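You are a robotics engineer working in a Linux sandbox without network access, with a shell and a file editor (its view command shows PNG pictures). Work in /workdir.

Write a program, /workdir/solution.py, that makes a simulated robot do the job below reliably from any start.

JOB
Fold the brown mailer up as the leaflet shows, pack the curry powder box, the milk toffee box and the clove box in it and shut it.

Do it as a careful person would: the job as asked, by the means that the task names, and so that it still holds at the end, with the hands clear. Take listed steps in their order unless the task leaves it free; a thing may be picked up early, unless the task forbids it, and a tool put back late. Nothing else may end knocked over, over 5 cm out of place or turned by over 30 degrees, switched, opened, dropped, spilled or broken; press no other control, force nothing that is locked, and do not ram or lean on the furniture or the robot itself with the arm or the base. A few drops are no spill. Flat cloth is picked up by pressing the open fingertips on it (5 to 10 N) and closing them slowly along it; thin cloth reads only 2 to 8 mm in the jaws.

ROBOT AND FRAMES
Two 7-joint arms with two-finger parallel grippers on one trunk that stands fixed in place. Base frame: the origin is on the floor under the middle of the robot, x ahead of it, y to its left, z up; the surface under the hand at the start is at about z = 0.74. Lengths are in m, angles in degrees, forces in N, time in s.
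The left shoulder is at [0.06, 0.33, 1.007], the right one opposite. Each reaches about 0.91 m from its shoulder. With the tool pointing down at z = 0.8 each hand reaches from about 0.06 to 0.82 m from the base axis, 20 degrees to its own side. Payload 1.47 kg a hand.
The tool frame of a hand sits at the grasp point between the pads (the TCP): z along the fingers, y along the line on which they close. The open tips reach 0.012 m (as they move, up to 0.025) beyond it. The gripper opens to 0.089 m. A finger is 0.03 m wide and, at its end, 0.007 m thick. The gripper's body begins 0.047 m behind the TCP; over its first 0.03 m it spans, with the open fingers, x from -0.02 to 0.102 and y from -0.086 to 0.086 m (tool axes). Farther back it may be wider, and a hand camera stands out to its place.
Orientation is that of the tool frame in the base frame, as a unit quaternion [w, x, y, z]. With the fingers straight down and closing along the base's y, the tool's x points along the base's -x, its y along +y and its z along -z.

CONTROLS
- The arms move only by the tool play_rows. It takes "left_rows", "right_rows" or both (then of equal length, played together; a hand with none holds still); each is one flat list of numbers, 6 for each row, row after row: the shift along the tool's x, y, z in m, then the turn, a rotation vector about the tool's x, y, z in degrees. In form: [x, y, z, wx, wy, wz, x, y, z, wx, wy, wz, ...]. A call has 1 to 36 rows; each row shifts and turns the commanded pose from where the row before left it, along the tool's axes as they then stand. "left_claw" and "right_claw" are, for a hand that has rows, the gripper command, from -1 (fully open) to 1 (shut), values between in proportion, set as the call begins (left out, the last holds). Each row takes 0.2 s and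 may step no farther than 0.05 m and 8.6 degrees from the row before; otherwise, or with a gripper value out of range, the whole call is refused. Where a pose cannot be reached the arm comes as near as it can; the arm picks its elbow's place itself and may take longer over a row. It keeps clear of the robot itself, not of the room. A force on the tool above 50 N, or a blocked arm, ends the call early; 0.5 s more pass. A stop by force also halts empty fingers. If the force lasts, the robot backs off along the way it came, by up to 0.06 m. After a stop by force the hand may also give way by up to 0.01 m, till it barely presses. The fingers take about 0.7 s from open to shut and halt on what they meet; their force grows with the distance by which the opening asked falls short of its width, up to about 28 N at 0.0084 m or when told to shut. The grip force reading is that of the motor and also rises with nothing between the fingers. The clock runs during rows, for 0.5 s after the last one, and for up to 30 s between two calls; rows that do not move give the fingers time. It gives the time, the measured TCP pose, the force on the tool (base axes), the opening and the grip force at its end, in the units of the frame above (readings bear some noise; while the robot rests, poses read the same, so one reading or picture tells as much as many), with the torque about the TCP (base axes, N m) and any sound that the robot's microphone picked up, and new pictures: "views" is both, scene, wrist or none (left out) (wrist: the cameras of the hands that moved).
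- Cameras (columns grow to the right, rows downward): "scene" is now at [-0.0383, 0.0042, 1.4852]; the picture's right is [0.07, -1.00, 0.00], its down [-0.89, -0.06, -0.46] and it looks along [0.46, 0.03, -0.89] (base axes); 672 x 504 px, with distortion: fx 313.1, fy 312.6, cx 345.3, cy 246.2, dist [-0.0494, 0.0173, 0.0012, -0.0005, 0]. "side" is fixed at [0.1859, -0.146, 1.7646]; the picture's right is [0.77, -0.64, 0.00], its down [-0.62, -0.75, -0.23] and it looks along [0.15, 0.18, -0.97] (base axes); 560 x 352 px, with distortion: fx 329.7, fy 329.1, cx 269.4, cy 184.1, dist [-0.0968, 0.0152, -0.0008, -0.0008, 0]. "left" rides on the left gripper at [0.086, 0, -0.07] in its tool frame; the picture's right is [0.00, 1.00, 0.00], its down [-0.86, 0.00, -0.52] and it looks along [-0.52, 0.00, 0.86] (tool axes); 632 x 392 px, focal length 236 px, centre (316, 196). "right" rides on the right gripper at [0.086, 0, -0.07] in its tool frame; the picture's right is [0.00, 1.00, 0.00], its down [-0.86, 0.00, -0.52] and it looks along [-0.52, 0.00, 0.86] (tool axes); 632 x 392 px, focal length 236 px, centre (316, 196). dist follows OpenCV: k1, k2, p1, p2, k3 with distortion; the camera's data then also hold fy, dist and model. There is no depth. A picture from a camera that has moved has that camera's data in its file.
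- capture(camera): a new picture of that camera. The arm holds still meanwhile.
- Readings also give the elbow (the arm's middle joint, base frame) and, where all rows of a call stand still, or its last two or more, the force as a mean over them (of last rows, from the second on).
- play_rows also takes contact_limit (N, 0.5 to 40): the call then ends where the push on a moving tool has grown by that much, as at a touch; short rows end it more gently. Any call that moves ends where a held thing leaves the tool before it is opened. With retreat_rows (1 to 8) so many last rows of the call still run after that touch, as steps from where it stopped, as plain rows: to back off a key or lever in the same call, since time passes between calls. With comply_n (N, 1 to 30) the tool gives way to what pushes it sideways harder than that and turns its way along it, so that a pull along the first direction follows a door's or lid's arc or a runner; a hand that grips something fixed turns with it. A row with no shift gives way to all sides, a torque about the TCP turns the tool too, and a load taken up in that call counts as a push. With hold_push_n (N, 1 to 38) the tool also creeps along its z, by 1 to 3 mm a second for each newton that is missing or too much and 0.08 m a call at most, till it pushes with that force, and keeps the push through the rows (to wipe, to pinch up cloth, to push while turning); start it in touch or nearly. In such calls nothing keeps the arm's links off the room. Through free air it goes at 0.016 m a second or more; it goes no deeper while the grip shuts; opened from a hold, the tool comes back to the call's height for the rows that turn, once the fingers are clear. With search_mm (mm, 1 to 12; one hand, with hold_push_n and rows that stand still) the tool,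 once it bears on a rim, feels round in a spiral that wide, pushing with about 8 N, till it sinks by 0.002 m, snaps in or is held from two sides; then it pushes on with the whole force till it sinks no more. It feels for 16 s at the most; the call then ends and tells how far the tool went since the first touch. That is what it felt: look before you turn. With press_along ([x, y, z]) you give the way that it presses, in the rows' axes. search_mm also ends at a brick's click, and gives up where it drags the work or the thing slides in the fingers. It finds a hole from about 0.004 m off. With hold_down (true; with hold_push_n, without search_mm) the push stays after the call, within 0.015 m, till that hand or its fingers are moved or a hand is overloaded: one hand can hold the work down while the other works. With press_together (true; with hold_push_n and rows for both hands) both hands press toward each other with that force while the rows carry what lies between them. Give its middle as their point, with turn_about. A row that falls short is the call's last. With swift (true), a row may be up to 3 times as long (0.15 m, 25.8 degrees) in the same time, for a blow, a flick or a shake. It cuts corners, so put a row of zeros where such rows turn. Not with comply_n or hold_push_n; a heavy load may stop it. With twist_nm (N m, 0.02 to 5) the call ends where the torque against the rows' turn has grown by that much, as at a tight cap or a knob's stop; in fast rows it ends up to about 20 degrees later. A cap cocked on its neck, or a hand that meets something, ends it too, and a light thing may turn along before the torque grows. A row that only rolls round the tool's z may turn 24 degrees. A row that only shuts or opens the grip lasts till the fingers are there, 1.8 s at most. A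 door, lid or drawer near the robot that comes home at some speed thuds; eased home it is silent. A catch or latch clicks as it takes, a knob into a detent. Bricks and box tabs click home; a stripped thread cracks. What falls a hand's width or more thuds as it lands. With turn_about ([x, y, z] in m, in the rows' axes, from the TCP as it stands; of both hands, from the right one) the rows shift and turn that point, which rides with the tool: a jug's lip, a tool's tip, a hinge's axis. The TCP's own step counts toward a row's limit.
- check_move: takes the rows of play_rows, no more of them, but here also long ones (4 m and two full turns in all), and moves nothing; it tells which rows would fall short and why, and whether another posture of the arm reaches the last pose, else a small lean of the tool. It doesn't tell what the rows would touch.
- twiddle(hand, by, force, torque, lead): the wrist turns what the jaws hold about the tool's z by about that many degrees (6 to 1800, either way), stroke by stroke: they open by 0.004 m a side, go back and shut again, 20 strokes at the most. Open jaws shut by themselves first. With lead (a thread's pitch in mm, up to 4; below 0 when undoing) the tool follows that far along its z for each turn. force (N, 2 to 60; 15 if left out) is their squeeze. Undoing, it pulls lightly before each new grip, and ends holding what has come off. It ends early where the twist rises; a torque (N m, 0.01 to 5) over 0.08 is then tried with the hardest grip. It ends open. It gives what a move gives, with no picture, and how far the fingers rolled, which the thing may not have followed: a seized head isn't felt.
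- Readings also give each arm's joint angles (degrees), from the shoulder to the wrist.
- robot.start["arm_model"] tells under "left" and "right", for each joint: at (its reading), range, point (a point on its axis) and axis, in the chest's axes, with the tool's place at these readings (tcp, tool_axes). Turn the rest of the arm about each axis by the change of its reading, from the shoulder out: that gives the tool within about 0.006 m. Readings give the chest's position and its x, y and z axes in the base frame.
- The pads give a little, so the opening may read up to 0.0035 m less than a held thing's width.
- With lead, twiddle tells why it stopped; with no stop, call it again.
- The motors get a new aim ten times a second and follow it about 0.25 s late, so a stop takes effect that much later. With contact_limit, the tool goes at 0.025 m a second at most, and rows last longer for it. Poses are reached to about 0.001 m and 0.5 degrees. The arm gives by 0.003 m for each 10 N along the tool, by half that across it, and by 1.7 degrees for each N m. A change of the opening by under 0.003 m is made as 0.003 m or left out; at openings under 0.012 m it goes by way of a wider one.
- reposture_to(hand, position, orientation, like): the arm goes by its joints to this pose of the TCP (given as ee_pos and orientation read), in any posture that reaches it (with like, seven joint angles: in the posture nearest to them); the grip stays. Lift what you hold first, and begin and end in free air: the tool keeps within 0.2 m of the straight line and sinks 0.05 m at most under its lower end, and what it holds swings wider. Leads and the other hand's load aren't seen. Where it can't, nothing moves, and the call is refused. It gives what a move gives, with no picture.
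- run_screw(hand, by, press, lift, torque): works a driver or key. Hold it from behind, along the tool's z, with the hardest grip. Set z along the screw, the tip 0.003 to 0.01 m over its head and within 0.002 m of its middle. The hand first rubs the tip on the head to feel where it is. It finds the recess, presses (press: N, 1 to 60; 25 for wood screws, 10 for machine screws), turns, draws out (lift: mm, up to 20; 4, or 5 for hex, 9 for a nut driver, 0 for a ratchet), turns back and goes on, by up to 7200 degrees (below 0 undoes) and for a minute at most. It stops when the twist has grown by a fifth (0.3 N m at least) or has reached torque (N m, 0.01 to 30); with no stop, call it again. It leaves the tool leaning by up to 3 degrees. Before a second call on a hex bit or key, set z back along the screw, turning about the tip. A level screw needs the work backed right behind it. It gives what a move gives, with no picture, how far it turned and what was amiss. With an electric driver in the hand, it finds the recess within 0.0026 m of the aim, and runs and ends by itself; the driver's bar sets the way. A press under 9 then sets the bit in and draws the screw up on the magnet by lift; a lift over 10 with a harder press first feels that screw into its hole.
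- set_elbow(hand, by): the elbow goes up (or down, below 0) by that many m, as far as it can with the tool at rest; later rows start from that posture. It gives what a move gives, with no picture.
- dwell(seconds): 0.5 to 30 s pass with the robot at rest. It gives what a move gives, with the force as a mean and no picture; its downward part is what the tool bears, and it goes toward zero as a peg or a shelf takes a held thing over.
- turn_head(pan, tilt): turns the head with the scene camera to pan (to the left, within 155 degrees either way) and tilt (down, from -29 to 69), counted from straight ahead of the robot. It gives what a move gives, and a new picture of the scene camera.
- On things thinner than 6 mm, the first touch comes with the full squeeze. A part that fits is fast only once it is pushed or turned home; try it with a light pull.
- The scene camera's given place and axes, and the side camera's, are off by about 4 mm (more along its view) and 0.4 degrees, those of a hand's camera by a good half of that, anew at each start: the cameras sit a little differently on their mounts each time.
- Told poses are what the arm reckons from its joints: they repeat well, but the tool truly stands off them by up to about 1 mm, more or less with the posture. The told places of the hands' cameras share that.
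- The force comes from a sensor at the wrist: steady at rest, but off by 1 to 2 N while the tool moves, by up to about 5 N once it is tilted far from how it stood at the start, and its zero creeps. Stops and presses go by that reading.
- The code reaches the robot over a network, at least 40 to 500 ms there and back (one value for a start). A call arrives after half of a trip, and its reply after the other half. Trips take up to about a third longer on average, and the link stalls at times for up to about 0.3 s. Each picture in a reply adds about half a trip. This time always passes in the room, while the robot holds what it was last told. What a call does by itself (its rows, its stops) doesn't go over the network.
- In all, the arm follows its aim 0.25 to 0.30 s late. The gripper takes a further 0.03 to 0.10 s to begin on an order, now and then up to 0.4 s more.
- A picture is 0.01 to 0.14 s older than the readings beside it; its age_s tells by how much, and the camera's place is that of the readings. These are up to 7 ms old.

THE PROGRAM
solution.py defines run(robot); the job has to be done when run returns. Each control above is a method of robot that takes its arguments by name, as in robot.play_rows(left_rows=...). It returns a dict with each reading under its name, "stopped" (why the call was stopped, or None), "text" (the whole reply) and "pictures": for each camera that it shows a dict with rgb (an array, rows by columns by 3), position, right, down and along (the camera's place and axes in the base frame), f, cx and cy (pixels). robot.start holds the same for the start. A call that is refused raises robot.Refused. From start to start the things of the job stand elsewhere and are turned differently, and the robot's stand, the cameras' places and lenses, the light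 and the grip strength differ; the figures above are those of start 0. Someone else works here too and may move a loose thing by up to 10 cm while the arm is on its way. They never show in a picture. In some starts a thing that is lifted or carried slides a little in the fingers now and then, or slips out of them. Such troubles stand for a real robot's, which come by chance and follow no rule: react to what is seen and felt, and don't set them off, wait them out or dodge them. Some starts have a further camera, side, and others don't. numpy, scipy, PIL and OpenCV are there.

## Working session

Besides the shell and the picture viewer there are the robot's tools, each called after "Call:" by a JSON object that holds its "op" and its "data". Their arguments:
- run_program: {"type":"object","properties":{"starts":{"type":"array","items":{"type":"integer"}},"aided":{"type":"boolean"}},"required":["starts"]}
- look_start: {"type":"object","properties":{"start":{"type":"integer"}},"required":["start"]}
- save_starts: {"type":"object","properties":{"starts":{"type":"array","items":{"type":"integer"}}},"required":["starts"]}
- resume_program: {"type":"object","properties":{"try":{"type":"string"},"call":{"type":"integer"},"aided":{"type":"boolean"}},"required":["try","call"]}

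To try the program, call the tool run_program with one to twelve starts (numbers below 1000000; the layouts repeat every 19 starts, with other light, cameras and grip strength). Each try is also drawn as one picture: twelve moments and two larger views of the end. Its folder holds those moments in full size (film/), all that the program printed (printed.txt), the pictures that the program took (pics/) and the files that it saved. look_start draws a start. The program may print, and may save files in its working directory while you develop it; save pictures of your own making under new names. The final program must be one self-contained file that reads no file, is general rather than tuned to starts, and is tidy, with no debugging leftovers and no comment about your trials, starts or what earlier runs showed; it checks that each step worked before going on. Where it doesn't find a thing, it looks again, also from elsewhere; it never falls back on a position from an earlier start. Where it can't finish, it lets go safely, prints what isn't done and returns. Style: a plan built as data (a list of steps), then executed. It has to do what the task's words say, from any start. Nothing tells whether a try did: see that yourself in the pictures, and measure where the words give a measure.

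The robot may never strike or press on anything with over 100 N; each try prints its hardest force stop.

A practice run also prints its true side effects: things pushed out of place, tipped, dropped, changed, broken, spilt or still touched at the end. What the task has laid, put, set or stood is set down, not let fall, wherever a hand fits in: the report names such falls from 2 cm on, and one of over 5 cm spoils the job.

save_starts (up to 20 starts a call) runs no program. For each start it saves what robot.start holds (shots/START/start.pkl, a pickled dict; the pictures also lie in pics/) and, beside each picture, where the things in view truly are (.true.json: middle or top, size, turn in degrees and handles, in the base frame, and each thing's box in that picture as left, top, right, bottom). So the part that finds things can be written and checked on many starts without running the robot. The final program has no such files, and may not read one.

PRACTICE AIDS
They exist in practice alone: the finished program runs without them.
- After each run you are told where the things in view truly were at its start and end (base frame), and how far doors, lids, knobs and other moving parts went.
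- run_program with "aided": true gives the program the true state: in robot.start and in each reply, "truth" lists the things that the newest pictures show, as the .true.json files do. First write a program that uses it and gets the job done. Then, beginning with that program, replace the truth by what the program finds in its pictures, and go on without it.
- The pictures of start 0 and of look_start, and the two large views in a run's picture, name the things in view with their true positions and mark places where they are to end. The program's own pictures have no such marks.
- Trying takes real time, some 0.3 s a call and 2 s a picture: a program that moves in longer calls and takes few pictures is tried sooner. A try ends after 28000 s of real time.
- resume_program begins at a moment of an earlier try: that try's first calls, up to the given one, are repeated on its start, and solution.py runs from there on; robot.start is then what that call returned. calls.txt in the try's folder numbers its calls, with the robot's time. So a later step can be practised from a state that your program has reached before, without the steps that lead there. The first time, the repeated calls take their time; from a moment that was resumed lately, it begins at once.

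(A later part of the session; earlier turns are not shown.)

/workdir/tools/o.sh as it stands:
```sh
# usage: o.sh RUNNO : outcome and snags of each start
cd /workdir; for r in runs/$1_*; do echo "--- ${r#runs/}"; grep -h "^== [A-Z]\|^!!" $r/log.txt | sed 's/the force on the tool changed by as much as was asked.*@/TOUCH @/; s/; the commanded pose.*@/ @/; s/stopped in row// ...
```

Call:
{"op": "run_program", "data": {"starts": [124,125,126,127,128,129,130,131,132,143,162], "aided": true}}

```text
start 124: the program ran to its end; ended at 1417 s after 674 calls; force stops 0; side effects: none; picture: runs/067_start124/film.png
truly, at the start (base frame, m): brown mailer middle [0.397, 0.142, 0.741], turned -60.0 degrees; curry powder box middle [0.383, -0.155, 0.75], turned 84.0 degrees; brown mailer inside top [0.4, 0.144, 0.743], turned -60.0 degrees; milk toffee box middle [0.517, -0.117, 0.749], turned 173.0 degrees; clove box middle [0.527, -0.213, 0.749], turned -154.0 degrees; brown mailer back wall middle [0.473, 0.186, 0.741], turned to -0.0 degrees (shut 90.0, open 0.0); brown mailer left back ear middle [0.413, 0.287, 0.741], turned to 0.0 degrees (shut 90.0, open 0.0); brown mailer left outer wall middle [0.334, 0.252, 0.741], turned to -0.0 degrees (shut 90.0, open 0.0); brown mailer lid middle [0.546, 0.228, 0.741], turned to -0.0 degrees (shut 90.0, open 0.0); brown mailer front wall middle [0.322, 0.099, 0.741], turned to 0.0 degrees (shut 90.0, open 0.0); brown mailer left wall top middle [0.317, 0.281, 0.741], turned to 0.0 degrees (shut 90.0, open 0.0); brown mailer left lid wing middle [0.493, 0.321, 0.741], turned to 0.0 degrees (shut 90.0, open 0.0); brown mailer right back ear middle [0.53, 0.083, 0.741], turned to 0.0 degrees (shut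 90.0, open 0.0); brown mailer left front ear middle [0.264, 0.201, 0.741], turned to -0.0 degrees (shut 90.0, open 0.0); brown mailer right outer wall middle [0.46, 0.033, 0.741], turned to -0.0 degrees (shut 90.0, open 0.0); brown mailer right inner wall middle [0.494, -0.026, 0.741], turned to 0.0 degrees (shut 90.0, open 0.0)
truly, at the end (base frame, m): brown mailer middle [0.399, 0.137, 0.741], turned -91.0 degrees; curry powder box middle [0.404, 0.192, 0.753], turned 179.0 degrees; brown mailer inside top [0.403, 0.137, 0.743], turned -91.0 degrees; milk toffee box middle [0.401, 0.079, 0.752], turned 180.0 degrees; clove box middle [0.402, 0.136, 0.752], turned -1.0 degrees; brown mailer left wall top middle [0.401, 0.23, 0.803], turned to 84.1 degrees (shut 90.0, open 0.0); brown mailer right wall top middle [0.398, 0.044, 0.803], turned to 82.7 degrees (shut 90.0, open 0.0); brown mailer left lid wing middle [0.401, 0.222, 0.778], turned to 89.5 degrees (shut 90.0, open 0.0); brown mailer right lid wing middle [0.399, 0.053, 0.778], turned to 90.9 degrees (shut 90.0, open 0.0); brown mailer left outer wall middle [0.401, 0.233, 0.772], turned to 89.6 degrees (shut 90.0, open 0.0); brown mailer left inner wall middle [0.401, 0.226, 0.773], turned to 95.2 degrees (shut 90.0, open 0.0); brown mailer right outer wall middle [0.398, 0.041, 0.772], turned to 89.6 degrees (shut 90.0, open 0.0); brown mailer right inner wall middle [0.398, 0.048, 0.773], turned to 96.6 degrees (shut 90.0, open 0.0); brown mailer left front ear middle [0.369, 0.23, 0.771], turned to 89.5 degrees (shut 90.0, open 0.0); brown mailer right front ear middle [0.367, 0.045, 0.771], turned to 89.5 degrees (shut 90.0, open 0.0); brown mailer left back ear middle [0.431, 0.229, 0.77], turned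 to 89.5 degrees (shut 90.0, open 0.0)
truly, parts that move: brown mailer back wall turns from 90 (shut) to 0 (open) degrees: -0 at the start, -0.1 to 146.4 on the way, 91.2 at the end; brown mailer left back ear turns from 90 (shut) to 0 (open) degrees: 0 at the start, -22.9 to 134.9 on the way, 89.5 at the end; brown mailer left outer wall turns from 90 (shut) to 0 (open) degrees: -0 at the start, -0 to 90.4 on the way, 89.6 at the end; brown mailer lid turns from 90 (shut) to 0 (open) degrees: -0 at the start, -1 to 91.2 on the way, 91.1 at the end; brown mailer front wall turns from 90 (shut) to 0 (open) degrees: 0 at the start, 0 to 144.8 on the way, 89.2 at the end; brown mailer left wall top turns from 90 (shut) to 0 (open) degrees: 0 at the start, 0 to 99.1 on the way, 84.1 at the end; brown mailer left lid wing turns from 90 (shut) to 0 (open) degrees: 0 at the start, -0.1 to 152.8 on the way, 89.5 at the end; brown mailer right back ear turns from 90 (shut) to 0 (open) degrees: 0 at the start, -22.9 to 133.9 on the way, 89.5 at the end

start 125: the program ran to its end; ended at 1255 s after 661 calls; force stops 0; side effects: none; picture: runs/067_start125/film.png
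truly, at the start (base frame, m): brown mailer middle [0.427, 0.208, 0.741], turned -82.0 degrees; curry powder box middle [0.334, -0.08, 0.75], turned -175.0 degrees; brown mailer inside top [0.431, 0.209, 0.743], turned -82.0 degrees; milk toffee box middle [0.37, -0.202, 0.749], turned 85.0 degrees; clove box middle [0.605, 0.03, 0.749], turned 93.0 degrees; brown mailer right inner wall middle [0.453, 0.016, 0.741], turned to 0.0 degrees (shut 90.0, open 0.0); brown mailer right wall top middle [0.449, 0.049, 0.741], turned to 0.0 degrees (shut 90.0, open 0.0); brown mailer right back ear middle [0.528, 0.103, 0.741], turned to 0.0 degrees (shut 90.0, open 0.0); brown mailer right outer wall middle [0.444, 0.083, 0.741], turned to -0.0 degrees (shut 90.0, open 0.0); brown mailer front wall middle [0.341, 0.197, 0.741], turned to 0.0 degrees (shut 90.0, open 0.0); brown mailer back wall middle [0.514, 0.22, 0.741], turned to -0.0 degrees (shut 90.0, open 0.0); cup lid middle [0.617, -0.3, 0.746], turned 90.0 degrees; brown mailer left outer wall middle [0.41, 0.334, 0.741], turned to -0.0 degrees (shut 90.0, open 0.0); cup lid middle [0.535, -0.322, 0.746], turned 90.0 degrees; brown mailer right front ear middle [0.358, 0.08, 0.741], turned to -0.0 degrees (shut 90.0, open 0.0); brown mailer right lid wing middle [0.613, 0.125, 0.741], turned to 0.0 degrees (shut 90.0, open 0.0)
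truly, at the end (base frame, m): brown mailer middle [0.394, 0.165, 0.741], turned -90.0 degrees; curry powder box middle [0.397, 0.221, 0.753], turned 179.0 degrees; brown mailer inside top [0.398, 0.165, 0.743], turned -90.0 degrees; milk toffee box middle [0.393, 0.109, 0.752], turned -180.0 degrees; clove box middle [0.396, 0.165, 0.752], turned 180.0 degrees; brown mailer right wall top middle [0.394, 0.072, 0.803], turned to 82.1 degrees (shut 90.0, open 0.0); brown mailer left wall top middle [0.395, 0.258, 0.803], turned to 84.7 degrees (shut 90.0, open 0.0); brown mailer right lid wing middle [0.395, 0.08, 0.778], turned to 89.0 degrees (shut 90.0, open 0.0); brown mailer left lid wing middle [0.395, 0.25, 0.778], turned to 89.0 degrees (shut 90.0, open 0.0); brown mailer right outer wall middle [0.394, 0.069, 0.772], turned to 89.6 degrees (shut 90.0, open 0.0); brown mailer right inner wall middle [0.394, 0.076, 0.773], turned to 97.1 degrees (shut 90.0, open 0.0); brown mailer left outer wall middle [0.395, 0.261, 0.772], turned to 89.6 degrees (shut 90.0, open 0.0); brown mailer right front ear middle [0.362, 0.072, 0.771], turned to 89.5 degrees (shut 90.0, open 0.0); brown mailer left inner wall middle [0.395, 0.254, 0.773], turned to 94.6 degrees (shut 90.0, open 0.0); brown mailer left front ear middle [0.363, 0.258, 0.771], turned to 89.5 degrees (shut 90.0, open 0.0); brown mailer right back ear middle [0.425, 0.072, 0.77], turned to 89.5 degrees (shut 90.0, open 0.0)
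truly, parts that move: brown mailer right inner wall turns from 90 (shut) to 0 (open) degrees: 0 at the start, 0 to 109.4 on the way, 97.1 at the end; brown mailer right wall top turns from 90 (shut) to 0 (open) degrees: 0 at the start, -1 to 99 on the way, 82.1 at the end; brown mailer right back ear turns from 90 (shut) to 0 (open) degrees: 0 at the start, -22.2 to 133 on the way, 89.5 at the end; brown mailer right outer wall turns from 90 (shut) to 0 (open) degrees: -0 at the start, -2.1 to 90.4 on the way, 89.6 at the end; brown mailer front wall turns from 90 (shut) to 0 (open) degrees: 0 at the start, 0 to 141.7 on the way, 89.2 at the end; brown mailer back wall turns from 90 (shut) to 0 (open) degrees: -0 at the start, -0 to 146.1 on the way, 91.2 at the end; brown mailer left outer wall turns from 90 (shut) to 0 (open) degrees: -0 at the start, -0 to 90.4 on the way, 89.6 at the end; brown mailer right front ear turns from 90 (shut) to 0 (open) degrees: -0 at the start, -14.1 to 136.6 on the way, 89.5 at the end

start 126: the program ran to its end; ended at 1340 s after 613 calls; force stops 0; side effects: none; picture: runs/067_start126/film.png
truly, at the start (base frame, m): brown mailer middle [0.327, 0.093, 0.741], turned -85.0 degrees; curry powder box middle [0.603, -0.201, 0.75], turned 54.0 degrees; brown mailer inside top [0.331, 0.093, 0.743], turned -85.0 degrees; milk toffee box middle [0.497, -0.158, 0.749], turned 41.0 degrees; clove box middle [0.366, -0.199, 0.749], turned 42.0 degrees; brown mailer left back ear middle [0.402, 0.218, 0.741], turned to 0.0 degrees (shut 90.0, open 0.0); brown mailer back wall middle [0.414, 0.101, 0.741], turned to -0.0 degrees (shut 90.0, open 0.0); brown mailer left lid wing middle [0.49, 0.215,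 0.741], turned to 0.0 degrees (shut 90.0, open 0.0); brown mailer lid middle [0.499, 0.109, 0.741], turned to -0.0 degrees (shut 90.0, open 0.0); brown mailer left outer wall middle [0.315, 0.219, 0.741], turned to -0.0 degrees (shut 90.0, open 0.0); brown mailer left wall top middle [0.312, 0.252, 0.741], turned to 0.0 degrees (shut 90.0, open 0.0); brown mailer tuck flap middle [0.58, 0.117, 0.741], turned to -0.0 degrees (shut 90.0, open 0.0); brown mailer left inner wall middle [0.309, 0.286, 0.741], turned to 0.0 degrees (shut 90.0, open 0.0); brown mailer right lid wing middle [0.51, 0.002, 0.741], turned to 0.0 degrees (shut 90.0, open 0.0); brown mailer right back ear middle [0.424, -0.016, 0.741], turned to 0.0 degrees (shut 90.0, open 0.0); brown mailer left front ear middle [0.231, 0.202, 0.741], turned to -0.0 degrees (shut 90.0, open 0.0)
truly, at the end (base frame, m): brown mailer middle [0.376, 0.11, 0.741], turned -86.0 degrees; curry powder box middle [0.374, 0.166, 0.753], turned -175.0 degrees; brown mailer inside top [0.38, 0.111, 0.743], turned -86.0 degrees; milk toffee box middle [0.383, 0.055, 0.752], turned -171.0 degrees; clove box middle [0.377, 0.11, 0.752], turned -175.0 degrees; brown mailer left wall top middle [0.369, 0.203, 0.803], turned to 84.9 degrees (shut 90.0, open 0.0); brown mailer right wall top middle [0.383, 0.018, 0.803], turned to 82.7 degrees (shut 90.0, open 0.0); brown mailer left lid wing middle [0.371, 0.194, 0.778], turned to 92.2 degrees (shut 90.0, open 0.0); brown mailer right lid wing middle [0.383, 0.026, 0.778], turned to 89.7 degrees (shut 90.0, open 0.0); brown mailer left outer wall middle [0.369, 0.206, 0.772], turned to 89.6 degrees (shut 90.0, open 0.0); brown mailer left inner wall middle [0.37, 0.199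, 0.773], turned to 94.4 degrees (shut 90.0, open 0.0); brown mailer right outer wall middle [0.383, 0.015, 0.772], turned to 89.6 degrees (shut 90.0, open 0.0); brown mailer right inner wall middle [0.383, 0.022, 0.773], turned to 96.6 degrees (shut 90.0, open 0.0); brown mailer left front ear middle [0.338, 0.2, 0.771], turned to 89.5 degrees (shut 90.0, open 0.0); brown mailer right front ear middle [0.351, 0.016, 0.771], turned to 89.5 degrees (shut 90.0, open 0.0); brown mailer left back ear middle [0.4, 0.205, 0.77], turned to 89.5 degrees (shut 90.0, open 0.0)
truly, parts that move: brown mailer left back ear turns from 90 (shut) to 0 (open) degrees: 0 at the start, -23 to 133.3 on the way, 89.5 at the end; brown mailer back wall turns from 90 (shut) to 0 (open) degrees: -0 at the start, -0.1 to 146.5 on the way, 91.2 at the end; brown mailer left lid wing turns from 90 (shut) to 0 (open) degrees: 0 at the start, 0 to 157.2 on the way, 92.2 at the end; brown mailer lid turns from 90 (shut) to 0 (open) degrees: -0 at the start, -0.9 to 91.2 on the way, 91.1 at the end; brown mailer left outer wall turns from 90 (shut) to 0 (open) degrees: -0 at the start, -0 to 90.4 on the way, 89.6 at the end; brown mailer left wall top turns from 90 (shut) to 0 (open) degrees: 0 at the start, 0 to 99.1 on the way, 84.9 at the end; brown mailer tuck flap turns from 90 (shut) to 0 (open) degrees: -0 at the start, -0.7 to 120.4 on the way, 88.5 at the end; brown mailer left inner wall turns from 90 (shut) to 0 (open) degrees: 0 at the start, 0 to 110.3 on the way, 94.4 at the end

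start 127: the program ran to its end; ended at 1320 s after 631 calls; force stops 0; side effects: none; picture: runs/067_start127/film.png
truly, at the start (base frame, m): brown mailer middle [0.424, 0.164, 0.741], turned -80.0 degrees; curry powder box middle [0.578, -0.007, 0.75], turned 5.0 degrees; brown mailer inside top [0.428, 0.165, 0.743], turned -80.0 degrees; milk toffee box middle [0.361, -0.134, 0.749], turned 53.0 degrees; clove box middle [0.615, -0.179, 0.749], turned 134.0 degrees; brown mailer right inner wall middle [0.459, -0.027, 0.741], turned to 0.0 degrees (shut 90.0, open 0.0); brown mailer right wall top middle [0.453, 0.006, 0.741], turned to 0.0 degrees (shut 90.0, open 0.0); cup lid middle [0.535, -0.322, 0.746], turned 90.0 degrees; brown mailer back wall middle [0.51, 0.18, 0.741], turned to -0.0 degrees (shut 90.0, open 0.0); brown mailer front wall middle [0.339, 0.148, 0.741], turned to 0.0 degrees (shut 90.0, open 0.0); brown mailer left outer wall middle [0.402, 0.288, 0.741], turned to -0.0 degrees (shut 90.0, open 0.0); cup lid middle [0.617, -0.3, 0.746], turned 90.0 degrees; brown mailer right outer wall middle [0.447, 0.04, 0.741], turned to -0.0 degrees (shut 90.0, open 0.0); brown mailer left back ear middle [0.487, 0.295, 0.741], turned to 0.0 degrees (shut 90.0, open 0.0); brown mailer left front ear middle [0.319, 0.264, 0.741], turned to -0.0 degrees (shut 90.0, open 0.0); brown mailer left wall top middle [0.395, 0.322, 0.741], turned to 0.0 degrees (shut 90.0, open 0.0)
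truly, at the end (base frame, m): brown mailer middle [0.397, 0.173, 0.741], turned -90.0 degrees; curry powder box middle [0.399, 0.229, 0.753], turned -1.0 degrees; milk toffee box middle [0.398, 0.115, 0.752], turned -179.0 degrees; clove box middle [0.396, 0.173, 0.752], turned 180.0 degrees; brown mailer left wall top middle [0.397, 0.266, 0.803], turned to 86.0 degrees (shut 90.0, open 0.0); brown mailer right wall top middle [0.397, 0.081, 0.803], turned to 83.1 degrees (shut 90.0, open 0.0); brown mailer left lid wing middle [0.398, 0.258, 0.778], turned to 89.0 degrees (shut 90.0, open 0.0); brown mailer right lid wing middle [0.398, 0.089, 0.778], turned to 89.9 degrees (shut 90.0, open 0.0); brown mailer left outer wall middle [0.397, 0.27, 0.772], turned to 89.6 degrees (shut 90.0, open 0.0); brown mailer right outer wall middle [0.397, 0.077, 0.772], turned to 89.6 degrees (shut 90.0, open 0.0); brown mailer left inner wall middle [0.397, 0.262, 0.773], turned to 93.3 degrees (shut 90.0, open 0.0); brown mailer right inner wall middle [0.397, 0.085, 0.773], turned to 96.2 degrees (shut 90.0, open 0.0); brown mailer left front ear middle [0.366, 0.266, 0.771], turned to 89.5 degrees (shut 90.0, open 0.0); brown mailer left back ear middle [0.428, 0.266, 0.77], turned to 89.5 degrees (shut 90.0, open 0.0); brown mailer right back ear middle [0.428, 0.081, 0.77], turned to 89.5 degrees (shut 90.0, open 0.0); brown mailer lid middle [0.398, 0.173, 0.8], turned to 91.1 degrees (shut 90.0, open 0.0)
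truly, parts that move: brown mailer right inner wall turns from 90 (shut) to 0 (open) degrees: 0 at the start, 0 to 108.3 on the way, 96.2 at the end; brown mailer right wall top turns from 90 (shut) to 0 (open) degrees: 0 at the start, -1.1 to 98.8 on the way, 83.1 at the end; brown mailer back wall turns from 90 (shut) to 0 (open) degrees: -0 at the start, -0.1 to 146.9 on the way, 91.2 at the end; brown mailer front wall turns from 90 (shut) to 0 (open) degrees: 0 at the start, 0 to 144 on the way, 89.2 at the end; brown mailer left outer wall turns from 90 (shut) to 0 (open) degrees: -0 at the start, -0 to 90.4 on the way, 89.6 at the end; brown mailer right outer wall turns from 90 (shut) to 0 (open) degrees: -0 at the start, -1.2 to 90.4 on the way, 89.6 at the end; brown mailer left back ear turns from 90 (shut) to 0 (open) degrees: 0 at the start, -24 to 134 on the way, 89.5 at the end; brown mailer left front ear turns from 90 (shut) to 0 (open) degrees: -0 at the start, -20.9 to 137.9 on the way, 89.5 at the end

start 128: the program ran to its end; ended at 1295 s after 644 calls; force stops 0; side effects: none; picture: runs/067_start128/film.png
truly, at the start (base frame, m): brown mailer middle [0.416, 0.275, 0.741], turned -85.0 degrees; curry powder box middle [0.339, -0.041, 0.75], turned 134.0 degrees; brown mailer inside top [0.42, 0.275, 0.743], turned -85.0 degrees; milk toffee box middle [0.583, 0.002, 0.749], turned 22.0 degrees; clove box middle [0.463, -0.034, 0.749], turned -103.0 degrees; brown mailer right inner wall middle [0.431, 0.082, 0.741], turned to 0.0 degrees (shut 90.0, open 0.0); brown mailer right wall top middle [0.429, 0.115, 0.741], turned to 0.0 degrees (shut 90.0, open 0.0); brown mailer back wall middle [0.503, 0.282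, 0.741], turned to -0.0 degrees (shut 90.0, open 0.0); brown mailer right outer wall middle [0.426, 0.149, 0.741], turned to -0.0 degrees (shut 90.0, open 0.0); brown mailer right back ear middle [0.511, 0.165, 0.741], turned to 0.0 degrees (shut 90.0, open 0.0); brown mailer left outer wall middle [0.406, 0.401, 0.741], turned to -0.0 degrees (shut 90.0, open 0.0); brown mailer left back ear middle [0.492, 0.399, 0.741], turned to 0.0 degrees (shut 90.0, open 0.0); brown mailer front wall middle [0.329, 0.268, 0.741], turned to 0.0 degrees (shut 90.0, open 0.0); brown mailer right front ear middle [0.34, 0.151, 0.741], turned to -0.0 degrees (shut 90.0, open 0.0); brown mailer lid middle [0.588, 0.289, 0.741], turned to -0.0 degrees (shut 90.0, open 0.0); brown mailer left wall top middle [0.403, 0.435, 0.741], turned to 0.0 degrees (shut 90.0, open 0.0)
truly, at the end (base frame, m): brown mailer middle [0.396, 0.208, 0.741], turned -89.0 degrees; curry powder box middle [0.398, 0.263, 0.753], turned -179.0 degrees; brown mailer inside top [0.4, 0.208, 0.743], turned -89.0 degrees; milk toffee box middle [0.399, 0.156, 0.752], turned -177.0 degrees; clove box middle [0.395, 0.208, 0.752], turned 1.0 degrees; brown mailer left wall top middle [0.394, 0.3, 0.803], turned to 86.5 degrees (shut 90.0, open 0.0); brown mailer right wall top middle [0.397, 0.115, 0.803], turned to 83.2 degrees (shut 90.0, open 0.0); brown mailer left lid wing middle [0.395, 0.291, 0.778], turned to 92.0 degrees (shut 90.0, open 0.0); brown mailer right lid wing middle [0.398, 0.123, 0.778], turned to 89.3 degrees (shut 90.0, open 0.0); brown mailer left outer wall middle [0.394, 0.304, 0.772], turned to 89.6 degrees (shut 90.0, open 0.0); brown mailer left inner wall middle [0.394, 0.297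, 0.773], turned to 92.8 degrees (shut 90.0, open 0.0); brown mailer left front ear middle [0.362, 0.3, 0.771], turned to 89.5 degrees (shut 90.0, open 0.0); brown mailer right outer wall middle [0.397, 0.112, 0.772], turned to 89.6 degrees (shut 90.0, open 0.0); brown mailer right inner wall middle [0.397, 0.119, 0.773], turned to 96.1 degrees (shut 90.0, open 0.0); brown mailer right front ear middle [0.365, 0.115, 0.771], turned to 89.5 degrees (shut 90.0, open 0.0); brown mailer left back ear middle [0.425, 0.301, 0.77], turned to 89.5 degrees (shut 90.0, open 0.0)
truly, parts that move: brown mailer right inner wall turns from 90 (shut) to 0 (open) degrees: 0 at the start, 0 to 98.9 on the way, 96.1 at the end; brown mailer right wall top turns from 90 (shut) to 0 (open) degrees: 0 at the start, -1.1 to 98.7 on the way, 83.2 at the end; brown mailer back wall turns from 90 (shut) to 0 (open) degrees: -0 at the start, -0.1 to 146.1 on the way, 91.2 at the end; brown mailer right outer wall turns from 90 (shut) to 0 (open) degrees: -0 at the start, -2 to 90.4 on the way, 89.6 at the end; brown mailer right back ear turns from 90 (shut) to 0 (open) degrees: 0 at the start, -22.1 to 133.3 on the way, 89.5 at the end; brown mailer left outer wall turns from 90 (shut) to 0 (open) degrees: -0 at the start, -0 to 90.4 on the way, 89.6 at the end; brown mailer left back ear turns from 90 (shut) to 0 (open) degrees: 0 at the start, -22.1 to 132.6 on the way, 89.5 at the end; brown mailer front wall turns from 90 (shut) to 0 (open) degrees: 0 at the start, 0 to 140.3 on the way, 89.2 at the end

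start 129: the program ran to its end; ended at 1342 s after 679 calls; force stops 0; side effects: none; picture: runs/067_start129/film.png
truly, at the start (base frame, m): brown mailer middle [0.377, 0.09, 0.741], turned -70.0 degrees; curry powder box middle [0.277, -0.199, 0.75], turned -104.0 degrees; brown mailer inside top [0.381, 0.092, 0.743], turned -70.0 degrees; milk toffee box middle [0.361, -0.233, 0.749], turned -93.0 degrees; clove box middle [0.497, -0.236, 0.749], turned 50.0 degrees; brown mailer back wall middle [0.459, 0.12, 0.741], turned to -0.0 degrees (shut 90.0, open 0.0); brown mailer left back ear middle [0.419, 0.23, 0.741], turned to 0.0 degrees (shut 90.0, open 0.0); brown mailer lid middle [0.54, 0.148, 0.741], turned to -0.0 degrees (shut 90.0, open 0.0); brown mailer left lid wing middle [0.505, 0.249, 0.741], turned to 0.0 degrees (shut 90.0, open 0.0); brown mailer left outer wall middle [0.335, 0.21, 0.741], turned to -0.0 degrees (shut 90.0, open 0.0); brown mailer right back ear middle [0.497, 0.008, 0.741], turned to 0.0 degrees (shut 90.0, open 0.0); brown mailer left wall top middle [0.324, 0.242, 0.741], turned to 0.0 degrees (shut 90.0, open 0.0); brown mailer front wall middle [0.295, 0.061, 0.741], turned to 0.0 degrees (shut 90.0, open 0.0); brown mailer right lid wing middle [0.576, 0.047, 0.741], turned to 0.0 degrees (shut 90.0, open 0.0); brown mailer right outer wall middle [0.419, -0.029, 0.741], turned to -0.0 degrees (shut 90.0, open 0.0); brown mailer left inner wall middle [0.312, 0.273, 0.741], turned to 0.0 degrees (shut 90.0, open 0.0)
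truly, at the end (base frame, m): brown mailer middle [0.391, 0.085, 0.741], turned -90.0 degrees; curry powder box middle [0.395, 0.141, 0.753], turned 0.0 degrees; brown mailer inside top [0.395, 0.085, 0.743], turned -90.0 degrees; milk toffee box middle [0.393, 0.029, 0.752], turned 3.0 degrees; clove box middle [0.393, 0.085, 0.752], turned 0.0 degrees; brown mailer left wall top middle [0.392, 0.178, 0.803], turned to 85.0 degrees (shut 90.0, open 0.0); brown mailer right wall top middle [0.391, -0.008, 0.803], turned to 84.9 degrees (shut 90.0, open 0.0); brown mailer left lid wing middle [0.392, 0.169, 0.778], turned to 90.4 degrees (shut 90.0, open 0.0); brown mailer right lid wing middle [0.391, 0.001, 0.778], turned to 91.7 degrees (shut 90.0, open 0.0); brown mailer left outer wall middle [0.392, 0.181, 0.772], turned to 89.6 degrees (shut 90.0, open 0.0); brown mailer left inner wall middle [0.392, 0.174, 0.773], turned to 94.3 degrees (shut 90.0, open 0.0); brown mailer right outer wall middle [0.391, -0.011, 0.772], turned to 89.6 degrees (shut 90.0, open 0.0); brown mailer left front ear middle [0.36, 0.178, 0.771], turned to 89.5 degrees (shut 90.0, open 0.0); brown mailer right inner wall middle [0.391, -0.004, 0.773], turned to 94.4 degrees (shut 90.0, open 0.0); brown mailer right front ear middle [0.359, -0.008, 0.771], turned to 89.5 degrees (shut 90.0, open 0.0); brown mailer left back ear middle [0.423, 0.177, 0.77], turned to 89.5 degrees (shut 90.0, open 0.0)
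truly, parts that move: brown mailer back wall turns from 90 (shut) to 0 (open) degrees: -0 at the start, -0 to 146.7 on the way, 91.2 at the end; brown mailer left back ear turns from 90 (shut) to 0 (open) degrees: 0 at the start, -23.7 to 134.5 on the way, 89.5 at the end; brown mailer lid turns from 90 (shut) to 0 (open) degrees: -0 at the start, -0.9 to 91.2 on the way, 91.1 at the end; brown mailer left lid wing turns from 90 (shut) to 0 (open) degrees: 0 at the start, 0 to 154.3 on the way, 90.4 at the end; brown mailer left outer wall turns from 90 (shut) to 0 (open) degrees: -0 at the start, -0 to 90.4 on the way, 89.6 at the end; brown mailer right back ear turns from 90 (shut) to 0 (open) degrees: 0 at the start, -23.7 to 134.9 on the way, 89.5 at the end; brown mailer left wall top turns from 90 (shut) to 0 (open) degrees: 0 at the start, 0 to 99.3 on the way, 85 at the end; brown mailer front wall turns from 90 (shut) to 0 (open) degrees: 0 at the start, 0 to 145.1 on the way, 89.2 at the end

start 130: the program ran to its end; ended at 1395 s after 687 calls; force stops 0; side effects: none; picture: runs/067_start130/film.png
truly, at the start (base frame, m): brown mailer middle [0.393, 0.181, 0.741], turned -68.0 degrees; curry powder box middle [0.267, -0.065, 0.75], turned 118.0 degrees; brown mailer inside top [0.397, 0.183, 0.743], turned -68.0 degrees; milk toffee box middle [0.37, -0.11, 0.749], turned 32.0 degrees; clove box middle [0.499, -0.144, 0.749], turned 53.0 degrees; brown mailer back wall middle [0.474, 0.214, 0.741], turned to -0.0 degrees (shut 90.0, open 0.0); brown mailer right inner wall middle [0.465, 0.002, 0.742], turned to 0.0 degrees (shut 90.0, open 0.0); brown mailer right wall top middle [0.453, 0.033, 0.741], turned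 to -0.0 degrees (shut 90.0, open 0.0); brown mailer front wall middle [0.313, 0.149, 0.741], turned to 0.0 degrees (shut 90.0, open 0.0); brown mailer left outer wall middle [0.346, 0.299, 0.741], turned to -0.0 degrees (shut 90.0, open 0.0); brown mailer left back ear middle [0.429, 0.322, 0.741], turned to 0.0 degrees (shut 90.0, open 0.0); brown mailer right back ear middle [0.516, 0.104, 0.741], turned to 0.0 degrees (shut 90.0, open 0.0); brown mailer right outer wall middle [0.44, 0.064, 0.741], turned to 0.0 degrees (shut 90.0, open 0.0); brown mailer lid middle [0.553, 0.245, 0.741], turned to -0.0 degrees (shut 90.0, open 0.0); brown mailer left wall top middle [0.334, 0.33, 0.741], turned to 0.0 degrees (shut 90.0, open 0.0); brown mailer right front ear middle [0.357, 0.041, 0.741], turned to -0.0 degrees (shut 90.0, open 0.0)
truly, at the end (base frame, m): brown mailer middle [0.405, 0.158, 0.741], turned -78.0 degrees; curry powder box middle [0.396, 0.215, 0.753], turned -168.0 degrees; brown mailer inside top [0.409, 0.159, 0.743], turned -78.0 degrees; milk toffee box middle [0.42, 0.104, 0.752], turned -164.0 degrees; clove box middle [0.405, 0.159, 0.752], turned -167.0 degrees; brown mailer right wall top middle [0.425, 0.068, 0.803], turned to 84.3 degrees (shut 90.0, open 0.0); brown mailer left wall top middle [0.386, 0.249, 0.803], turned to 88.6 degrees (shut 90.0, open 0.0); brown mailer right lid wing middle [0.424, 0.076, 0.778], turned to 89.9 degrees (shut 90.0, open 0.0); brown mailer left lid wing middle [0.388, 0.241, 0.778], turned to 90.5 degrees (shut 90.0, open 0.0); brown mailer right outer wall middle [0.425, 0.065, 0.772], turned to 89.6 degrees (shut 90.0, open 0.0); brown mailer left outer wall middle [0.385, 0.252, 0.772], turned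 to 89.5 degrees (shut 90.0, open 0.0); brown mailer right inner wall middle [0.424, 0.071, 0.773], turned to 95.0 degrees (shut 90.0, open 0.0); brown mailer left inner wall middle [0.387, 0.245, 0.773], turned to 90.7 degrees (shut 90.0, open 0.0); brown mailer left front ear middle [0.355, 0.242, 0.771], turned to 89.5 degrees (shut 90.0, open 0.0); brown mailer right front ear middle [0.393, 0.061, 0.771], turned to 89.5 degrees (shut 90.0, open 0.0); brown mailer right back ear middle [0.455, 0.074, 0.77], turned to 89.5 degrees (shut 90.0, open 0.0)
truly, parts that move: brown mailer back wall turns from 90 (shut) to 0 (open) degrees: -0 at the start, -0.1 to 146.5 on the way, 91.2 at the end; brown mailer right inner wall turns from 90 (shut) to 0 (open) degrees: 0 at the start, 0 to 109.3 on the way, 95 at the end; brown mailer right wall top turns from 90 (shut) to 0 (open) degrees: -0 at the start, -1.1 to 98.9 on the way, 84.3 at the end; brown mailer front wall turns from 90 (shut) to 0 (open) degrees: 0 at the start, 0 to 144.1 on the way, 89.2 at the end; brown mailer left outer wall turns from 90 (shut) to 0 (open) degrees: -0 at the start, -0 to 90.4 on the way, 89.5 at the end; brown mailer left back ear turns from 90 (shut) to 0 (open) degrees: 0 at the start, -23.1 to 132.5 on the way, 89.5 at the end; brown mailer right back ear turns from 90 (shut) to 0 (open) degrees: 0 at the start, -23.1 to 131.6 on the way, 89.5 at the end; brown mailer right outer wall turns from 90 (shut) to 0 (open) degrees: 0 at the start, -2.1 to 90.4 on the way, 89.6 at the end

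start 131: the program ran to its end; ended at 1337 s after 621 calls; force stops 0; side effects: none; picture: runs/067_start131/film.png
truly, at the start (base frame, m): brown mailer middle [0.432, 0.142, 0.741], turned -71.0 degrees; curry powder box middle [0.397, -0.117, 0.75], turned -73.0 degrees; brown mailer inside top [0.436, 0.143, 0.743], turned -71.0 degrees; milk toffee box middle [0.516, -0.129, 0.749], turned -123.0 degrees; clove box middle [0.647, -0.103, 0.749], turned 175.0 degrees; brown mailer left back ear middle [0.475, 0.281, 0.741], turned to 0.0 degrees (shut 90.0, open 0.0); brown mailer left outer wall middle [0.391, 0.261, 0.741], turned to -0.0 degrees (shut 90.0, open 0.0); brown mailer left wall top middle [0.38, 0.293, 0.741], turned to 0.0 degrees (shut 90.0, open 0.0); brown mailer left lid wing middle [0.561, 0.3, 0.741], turned to 0.0 degrees (shut 90.0, open 0.0); brown mailer back wall middle [0.515, 0.17, 0.741], turned to -0.0 degrees (shut 90.0, open 0.0); brown mailer left inner wall middle [0.369, 0.325, 0.741], turned to 0.0 degrees (shut 90.0, open 0.0); brown mailer lid middle [0.595, 0.198, 0.741], turned to -0.0 degrees (shut 90.0, open 0.0); brown mailer left front ear middle [0.313, 0.225, 0.741], turned to -0.0 degrees (shut 90.0, open 0.0); brown mailer front wall middle [0.35, 0.113, 0.741], turned to 0.0 degrees (shut 90.0, open 0.0); press spindle middle [0.595, 0.505, 0.789], turned 0.0 degrees; brown mailer tuck flap middle [0.673, 0.225, 0.741], turned to -0.0 degrees (shut 90.0, open 0.0)
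truly, at the end (base frame, m): brown mailer middle [0.397, 0.172, 0.741], turned -90.0 degrees; curry powder box middle [0.399, 0.228, 0.753], turned -1.0 degrees; brown mailer inside top [0.401, 0.172, 0.743], turned -90.0 degrees; milk toffee box middle [0.395, 0.12, 0.752], turned 1.0 degrees; clove box middle [0.398, 0.173, 0.752], turned -180.0 degrees; brown mailer left wall top middle [0.398, 0.265, 0.803], turned to 89.0 degrees (shut 90.0, open 0.0); brown mailer right wall top middle [0.397, 0.08, 0.803], turned to 82.8 degrees (shut 90.0, open 0.0); brown mailer left lid wing middle [0.398, 0.257, 0.778], turned to 89.7 degrees (shut 90.0, open 0.0); brown mailer right lid wing middle [0.398, 0.088, 0.778], turned to 90.7 degrees (shut 90.0, open 0.0); brown mailer left outer wall middle [0.398, 0.268, 0.772], turned to 89.5 degrees (shut 90.0, open 0.0); brown mailer right outer wall middle [0.397, 0.076, 0.772], turned to 89.6 degrees (shut 90.0, open 0.0); brown mailer left inner wall middle [0.398, 0.261, 0.773], turned to 90.4 degrees (shut 90.0, open 0.0); brown mailer right inner wall middle [0.397, 0.083, 0.773], turned to 96.4 degrees (shut 90.0, open 0.0); brown mailer left front ear middle [0.366, 0.265, 0.771], turned to 89.5 degrees (shut 90.0, open 0.0); brown mailer right front ear middle [0.365, 0.08, 0.771], turned to 89.5 degrees (shut 90.0, open 0.0); brown mailer left back ear middle [0.428, 0.265, 0.77], turned to 89.5 degrees (shut 90.0, open 0.0)
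truly, parts that move: brown mailer left back ear turns from 90 (shut) to 0 (open) degrees: 0 at the start, -22.9 to 133 on the way, 89.5 at the end; brown mailer left outer wall turns from 90 (shut) to 0 (open) degrees: -0 at the start, -0 to 90.4 on the way, 89.5 at the end; brown mailer left wall top turns from 90 (shut) to 0 (open) degrees: 0 at the start, 0 to 99 on the way, 89 at the end; brown mailer left lid wing turns from 90 (shut) to 0 (open) degrees: 0 at the start, 0 to 153 on the way, 89.7 at the end; brown mailer back wall turns from 90 (shut) to 0 (open) degrees: -0 at the start, -0.1 to 146.4 on the way, 91.2 at the end; brown mailer left inner wall turns from 90 (shut) to 0 (open) degrees: 0 at the start, 0 to 110.3 on the way, 90.4 at the end; brown mailer lid turns from 90 (shut) to 0 (open) degrees: -0 at the start, -1.1 to 91.2 on the way, 91.1 at the end; brown mailer left front ear turns from 90 (shut) to 0 (open) degrees: -0 at the start, -19.4 to 139.9 on the way, 89.5 at the end

start 132: the program ran to its end; ended at 1269 s after 647 calls; force stops 0; side effects: none; picture: runs/067_start132/film.png
truly, at the start (base frame, m): brown mailer middle [0.381, 0.184, 0.741], turned -96.0 degrees; curry powder box middle [0.543, -0.032, 0.75], turned 82.0 degrees; brown mailer inside top [0.385, 0.183, 0.743], turned -96.0 degrees; milk toffee box middle [0.314, -0.115, 0.749], turned 70.0 degrees; clove box middle [0.432, -0.071, 0.749], turned 10.0 degrees; brown mailer right inner wall middle [0.362, -0.009, 0.741], turned to 0.0 degrees (shut 90.0, open 0.0); brown mailer right wall top middle [0.365, 0.024, 0.741], turned to 0.0 degrees (shut 90.0, open 0.0); brown mailer right back ear middle [0.454, 0.058, 0.741],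 turned to 0.0 degrees (shut 90.0, open 0.0); brown mailer right outer wall middle [0.368, 0.058, 0.741], turned to -0.0 degrees (shut 90.0, open 0.0); brown mailer right lid wing middle [0.543, 0.06, 0.741], turned to 0.0 degrees (shut 90.0, open 0.0); cup lid middle [0.485, -0.272, 0.746], turned 90.0 degrees; cup lid middle [0.567, -0.25, 0.746], turned 90.0 degrees; brown mailer right front ear middle [0.284, 0.075, 0.741], turned to -0.0 degrees (shut 90.0, open 0.0); brown mailer left outer wall middle [0.393, 0.309, 0.741], turned to -0.0 degrees (shut 90.0, open 0.0); brown mailer back wall middle [0.467, 0.175, 0.741], turned to -0.0 degrees (shut 90.0, open 0.0); brown mailer left back ear middle [0.477, 0.292, 0.741], turned to 0.0 degrees (shut 90.0, open 0.0)
truly, at the end (base frame, m): brown mailer middle [0.411, 0.231, 0.741], turned -107.0 degrees; curry powder box middle [0.432, 0.283, 0.753], turned 163.0 degrees; brown mailer inside top [0.414, 0.23, 0.743], turned -107.0 degrees; milk toffee box middle [0.398, 0.176, 0.752], turned 168.0 degrees; clove box middle [0.412, 0.23, 0.752], turned -16.0 degrees; brown mailer left wall top middle [0.437, 0.32, 0.803], turned to 86.8 degrees (shut 90.0, open 0.0); brown mailer right wall top middle [0.384, 0.142, 0.803], turned to 83.0 degrees (shut 90.0, open 0.0); brown mailer left lid wing middle [0.435, 0.312, 0.778], turned to 90.0 degrees (shut 90.0, open 0.0); brown mailer right lid wing middle [0.387, 0.15, 0.778], turned to 91.2 degrees (shut 90.0, open 0.0); brown mailer left outer wall middle [0.438, 0.323, 0.772], turned to 89.6 degrees (shut 90.0, open 0.0); brown mailer left inner wall middle [0.436, 0.316, 0.773], turned to 92.5 degrees (shut 90.0, open 0.0); brown mailer left front ear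 middle [0.407, 0.329, 0.771], turned to 89.5 degrees (shut 90.0, open 0.0); brown mailer right outer wall middle [0.383, 0.139, 0.772], turned to 89.6 degrees (shut 90.0, open 0.0); brown mailer right inner wall middle [0.385, 0.146, 0.773], turned to 96.3 degrees (shut 90.0, open 0.0); brown mailer right front ear middle [0.353, 0.152, 0.771], turned to 89.5 degrees (shut 90.0, open 0.0); brown mailer left back ear middle [0.467, 0.311, 0.77], turned to 89.5 degrees (shut 90.0, open 0.0)
truly, parts that move: brown mailer right inner wall turns from 90 (shut) to 0 (open) degrees: 0 at the start, 0 to 109.4 on the way, 96.3 at the end; brown mailer right wall top turns from 90 (shut) to 0 (open) degrees: 0 at the start, -1.1 to 98.5 on the way, 83 at the end; brown mailer right back ear turns from 90 (shut) to 0 (open) degrees: 0 at the start, -21.4 to 135.4 on the way, 89.5 at the end; brown mailer right outer wall turns from 90 (shut) to 0 (open) degrees: -0 at the start, -3.6 to 90.4 on the way, 89.6 at the end; brown mailer right lid wing turns from 90 (shut) to 0 (open) degrees: 0 at the start, 0 to 156.1 on the way, 91.2 at the end; brown mailer right front ear turns from 90 (shut) to 0 (open) degrees: -0 at the start, -16.6 to 138.7 on the way, 89.5 at the end; brown mailer left outer wall turns from 90 (shut) to 0 (open) degrees: -0 at the start, -0 to 90.4 on the way, 89.6 at the end; brown mailer back wall turns from 90 (shut) to 0 (open) degrees: -0 at the start, -0.1 to 145.9 on the way, 91.2 at the end

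start 143: the program ran to its end; ended at 1068 s after 511 calls; force stops 0; side effects: none; picture: runs/067_start143/film.png
truly, at the start (base frame, m): brown mailer middle [0.397, 0.142, 0.741], turned -60.0 degrees; curry powder box middle [0.383, -0.155, 0.75], turned 84.0 degrees; brown mailer inside top [0.4, 0.144, 0.743], turned -60.0 degrees; milk toffee box middle [0.517, -0.117, 0.749], turned 173.0 degrees; clove box middle [0.527, -0.213, 0.749], turned -154.0 degrees; brown mailer back wall middle [0.473, 0.186, 0.741], turned to -0.0 degrees (shut 90.0, open 0.0); brown mailer right back ear middle [0.53, 0.083, 0.741], turned to 0.0 degrees (shut 90.0, open 0.0); brown mailer right outer wall middle [0.46, 0.033, 0.741], turned to -0.0 degrees (shut 90.0, open 0.0); cup lid middle [0.535, -0.372, 0.746], turned 90.0 degrees; cup lid middle [0.617, -0.35, 0.746], turned 90.0 degrees; brown mailer front wall middle [0.322, 0.099, 0.741], turned to 0.0 degrees (shut 90.0, open 0.0); brown mailer right wall top middle [0.477, 0.003, 0.741], turned to 0.0 degrees (shut 90.0, open 0.0); brown mailer lid middle [0.546, 0.228, 0.741], turned to -0.0 degrees (shut 90.0, open 0.0); brown mailer right front ear middle [0.381, -0.002, 0.741], turned to -0.0 degrees (shut 90.0, open 0.0); brown mailer right lid wing middle [0.6, 0.136, 0.741], turned to 0.0 degrees (shut 90.0, open 0.0); brown mailer left back ear middle [0.413, 0.287, 0.741], turned to 0.0 degrees (shut 90.0, open 0.0)
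truly, at the end (base frame, m): brown mailer middle [0.432, 0.196, 0.741], turned -90.0 degrees; curry powder box middle [0.383, -0.155, 0.75], turned 84.0 degrees; brown mailer inside top [0.436, 0.196, 0.743], turned -90.0 degrees; milk toffee box middle [0.517, -0.117, 0.749], turned 173.0 degrees; clove box middle [0.527, -0.213, 0.749], turned -154.0 degrees; brown mailer right lid wing middle [0.492, 0.089, 0.858], turned to 0.0 degrees (shut 90.0, open 0.0); brown mailer tuck flap middle [0.495, 0.196, 0.939], turned to -0.8 degrees (shut 90.0, open 0.0); brown mailer right inner wall middle [0.432, 0.013, 0.786], turned to 0.6 degrees (shut 90.0, open 0.0); brown mailer right wall top middle [0.432, 0.042, 0.77], turned to 3.7 degrees (shut 90.0, open 0.0); brown mailer left lid wing middle [0.493, 0.303, 0.858], turned to 0.0 degrees (shut 90.0, open 0.0); brown mailer right front ear middle [0.4, 0.1, 0.771], turned to 81.1 degrees (shut 90.0, open 0.0); brown mailer lid middle [0.492, 0.196, 0.857], turned to 0.8 degrees (shut 90.0, open 0.0); brown mailer right back ear middle [0.465, 0.098, 0.772], turned to 78.4 degrees (shut 90.0, open 0.0); brown mailer right outer wall middle [0.432, 0.072, 0.755], turned to 25.8 degrees (shut 90.0, open 0.0); brown mailer left wall top middle [0.432, 0.289, 0.803], turned to 86.3 degrees (shut 90.0, open 0.0); brown mailer front wall middle [0.375, 0.196, 0.772], turned to 89.0 degrees (shut 90.0, open 0.0)
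truly, parts that move: brown mailer back wall turns from 90 (shut) to 0 (open) degrees: -0 at the start, -0.1 to 146.5 on the way, 87.7 at the end; brown mailer right back ear turns from 90 (shut) to 0 (open) degrees: 0 at the start, -23.3 to 132 on the way, 78.4 at the end; brown mailer right outer wall turns from 90 (shut) to 0 (open) degrees: -0 at the start, -2.6 to 58.4 on the way, 25.8 at the end; brown mailer front wall turns from 90 (shut) to 0 (open) degrees: 0 at the start, 0 to 143.8 on the way, 89 at the end; brown mailer right wall top turns from 90 (shut) to 0 (open) degrees: 0 at the start, -1.1 to 12.9 on the way, 3.7 at the end; brown mailer lid turns from 90 (shut) to 0 (open) degrees: -0 at the start, -0 to 14.4 on the way, 0.8 at the end; brown mailer right front ear turns from 90 (shut) to 0 (open) degrees: -0 at the start, -20.5 to 137.9 on the way, 81.1 at the end; brown mailer right lid wing turns from 90 (shut) to 0 (open) degrees: 0 at the start, 0 to 0.1 on the way, 0 at the end

start 162: the program ran to its end; ended at 1310 s after 712 calls; force stops 0; side effects: none; picture: runs/067_start162/film.png
truly, at the start (base frame, m): brown mailer middle [0.397, 0.142, 0.741], turned -60.0 degrees; curry powder box middle [0.383, -0.155, 0.75], turned 84.0 degrees; brown mailer inside top [0.4, 0.144, 0.743], turned -60.0 degrees; milk toffee box middle [0.517, -0.117, 0.749], turned 173.0 degrees; clove box middle [0.527, -0.213, 0.749], turned -154.0 degrees; brown mailer back wall middle [0.473, 0.186, 0.741], turned to -0.0 degrees (shut 90.0, open 0.0); brown mailer right back ear middle [0.53, 0.083, 0.741], turned to 0.0 degrees (shut 90.0, open 0.0); brown mailer right outer wall middle [0.46, 0.033, 0.741], turned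 to -0.0 degrees (shut 90.0, open 0.0); brown mailer front wall middle [0.322, 0.099, 0.741], turned to 0.0 degrees (shut 90.0, open 0.0); brown mailer lid middle [0.546, 0.228, 0.741], turned to -0.0 degrees (shut 90.0, open 0.0); brown mailer left back ear middle [0.413, 0.287, 0.741], turned to 0.0 degrees (shut 90.0, open 0.0); brown mailer left outer wall middle [0.334, 0.252, 0.741], turned to -0.0 degrees (shut 90.0, open 0.0); brown mailer right wall top middle [0.477, 0.003, 0.741], turned to 0.0 degrees (shut 90.0, open 0.0); brown mailer right front ear middle [0.381, -0.002, 0.741], turned to -0.0 degrees (shut 90.0, open 0.0); brown mailer right lid wing middle [0.6, 0.136, 0.741], turned to 0.0 degrees (shut 90.0, open 0.0); brown mailer left wall top middle [0.317, 0.281, 0.741], turned to 0.0 degrees (shut 90.0, open 0.0)
truly, at the end (base frame, m): brown mailer middle [0.397, 0.136, 0.741], turned -87.0 degrees; curry powder box middle [0.398, 0.191, 0.753], turned -178.0 degrees; brown mailer inside top [0.401, 0.136, 0.743], turned -87.0 degrees; milk toffee box middle [0.403, 0.08, 0.752], turned -172.0 degrees; clove box middle [0.396, 0.136, 0.752], turned 3.0 degrees; brown mailer right wall top middle [0.402, 0.043, 0.803], turned to 85.1 degrees (shut 90.0, open 0.0); brown mailer left wall top middle [0.392, 0.229, 0.803], turned to 87.6 degrees (shut 90.0, open 0.0); brown mailer right lid wing middle [0.403, 0.051, 0.778], turned to 89.4 degrees (shut 90.0, open 0.0); brown mailer left lid wing middle [0.393, 0.221, 0.778], turned to 89.0 degrees (shut 90.0, open 0.0); brown mailer right outer wall middle [0.403, 0.04, 0.772], turned to 89.6 degrees (shut 90.0, open 0.0); brown mailer left outer wall middle [0.392, 0.232, 0.772], turned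 to 89.5 degrees (shut 90.0, open 0.0); brown mailer right inner wall middle [0.402, 0.047, 0.773], turned to 94.2 degrees (shut 90.0, open 0.0); brown mailer left inner wall middle [0.392, 0.225, 0.773], turned to 91.7 degrees (shut 90.0, open 0.0); brown mailer right front ear middle [0.371, 0.042, 0.771], turned to 89.5 degrees (shut 90.0, open 0.0); brown mailer left front ear middle [0.36, 0.227, 0.771], turned to 89.5 degrees (shut 90.0, open 0.0); brown mailer right back ear middle [0.433, 0.045, 0.77], turned to 89.5 degrees (shut 90.0, open 0.0)
truly, parts that move: brown mailer back wall turns from 90 (shut) to 0 (open) degrees: -0 at the start, -0.1 to 147.3 on the way, 91.2 at the end; brown mailer right back ear turns from 90 (shut) to 0 (open) degrees: 0 at the start, -25.1 to 132.7 on the way, 89.5 at the end; brown mailer right outer wall turns from 90 (shut) to 0 (open) degrees: -0 at the start, -2.2 to 90.4 on the way, 89.6 at the end; brown mailer front wall turns from 90 (shut) to 0 (open) degrees: 0 at the start, 0 to 143.5 on the way, 89.2 at the end; brown mailer lid turns from 90 (shut) to 0 (open) degrees: -0 at the start, -1 to 91.2 on the way, 91.1 at the end; brown mailer left back ear turns from 90 (shut) to 0 (open) degrees: 0 at the start, -25.1 to 132.7 on the way, 89.5 at the end; brown mailer left outer wall turns from 90 (shut) to 0 (open) degrees: -0 at the start, -0 to 90.4 on the way, 89.5 at the end; brown mailer right wall top turns from 90 (shut) to 0 (open) degrees: 0 at the start, -1.1 to 98.8 on the way, 85.1 at the end
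```

```bash
cd /workdir; sh tools/o.sh 067
```

```text
--- 067_start124
!! fold the right ears in: the right hand did not get where it was sent @ 166 fold_ears:1156 fold_ear:1135 traced:1806 go:459
== END lW=90 rW=91
--- 067_start125
== END lW=89 rW=89
--- 067_start126
== END lW=92 rW=90
--- 067_start127
== END lW=89 rW=90
--- 067_start128
== END lW=92 rW=89
--- 067_start129
!! pack the clove box:  16 (right hand): the held thing left the tool @ 452 pack:1385 traced:1806 go:459 play:597
== END lW=90 rW=92
--- 067_start130
!! pack the clove box: the right fingers shut to 0 mm, not on what they should @ 471 pack:1368 pick_up:1360 grasp:1064
== END lW=90 rW=90
--- 067_start131
== END lW=90 rW=91
--- 067_start132
== END lW=90 rW=91
--- 067_start143
!! fold and lock the right wall: the right hand did not get where it was sent @ 334 fold_right_wall:1285 lift_side_wall:1215 traced:1806 go:
!! fold and lock the right wall: the card's edge was not felt @ 366 fold_right_wall:1285 lift_side_wall:1208 pry:968
!! fold and lock the right wall: the card's edge was not felt @ 412 fold_right_wall:1285 lift_side_wall:1208 pry:968
!! fold and lock the right wall: the card's edge was not felt @ 453 fold_right_wall:1285 lift_side_wall:1208 pry:968
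!! fold and lock the right wall: the card's edge was not felt @ 497 fold_right_wall:1285 lift_side_wall:1208 pry:968
== GAVE UP F=89
--- 067_start162
!! fold the right ears in: the right hand did not get where it was sent @ 166 fold_ears:1156 fold_ear:1135 traced:1806 go:459
!! pack the milk toffee box:  8 (right hand): the held thing left the tool @ 470 pack:1385 traced:1806 go:459 play:597
== END lW=89 rW=89
```

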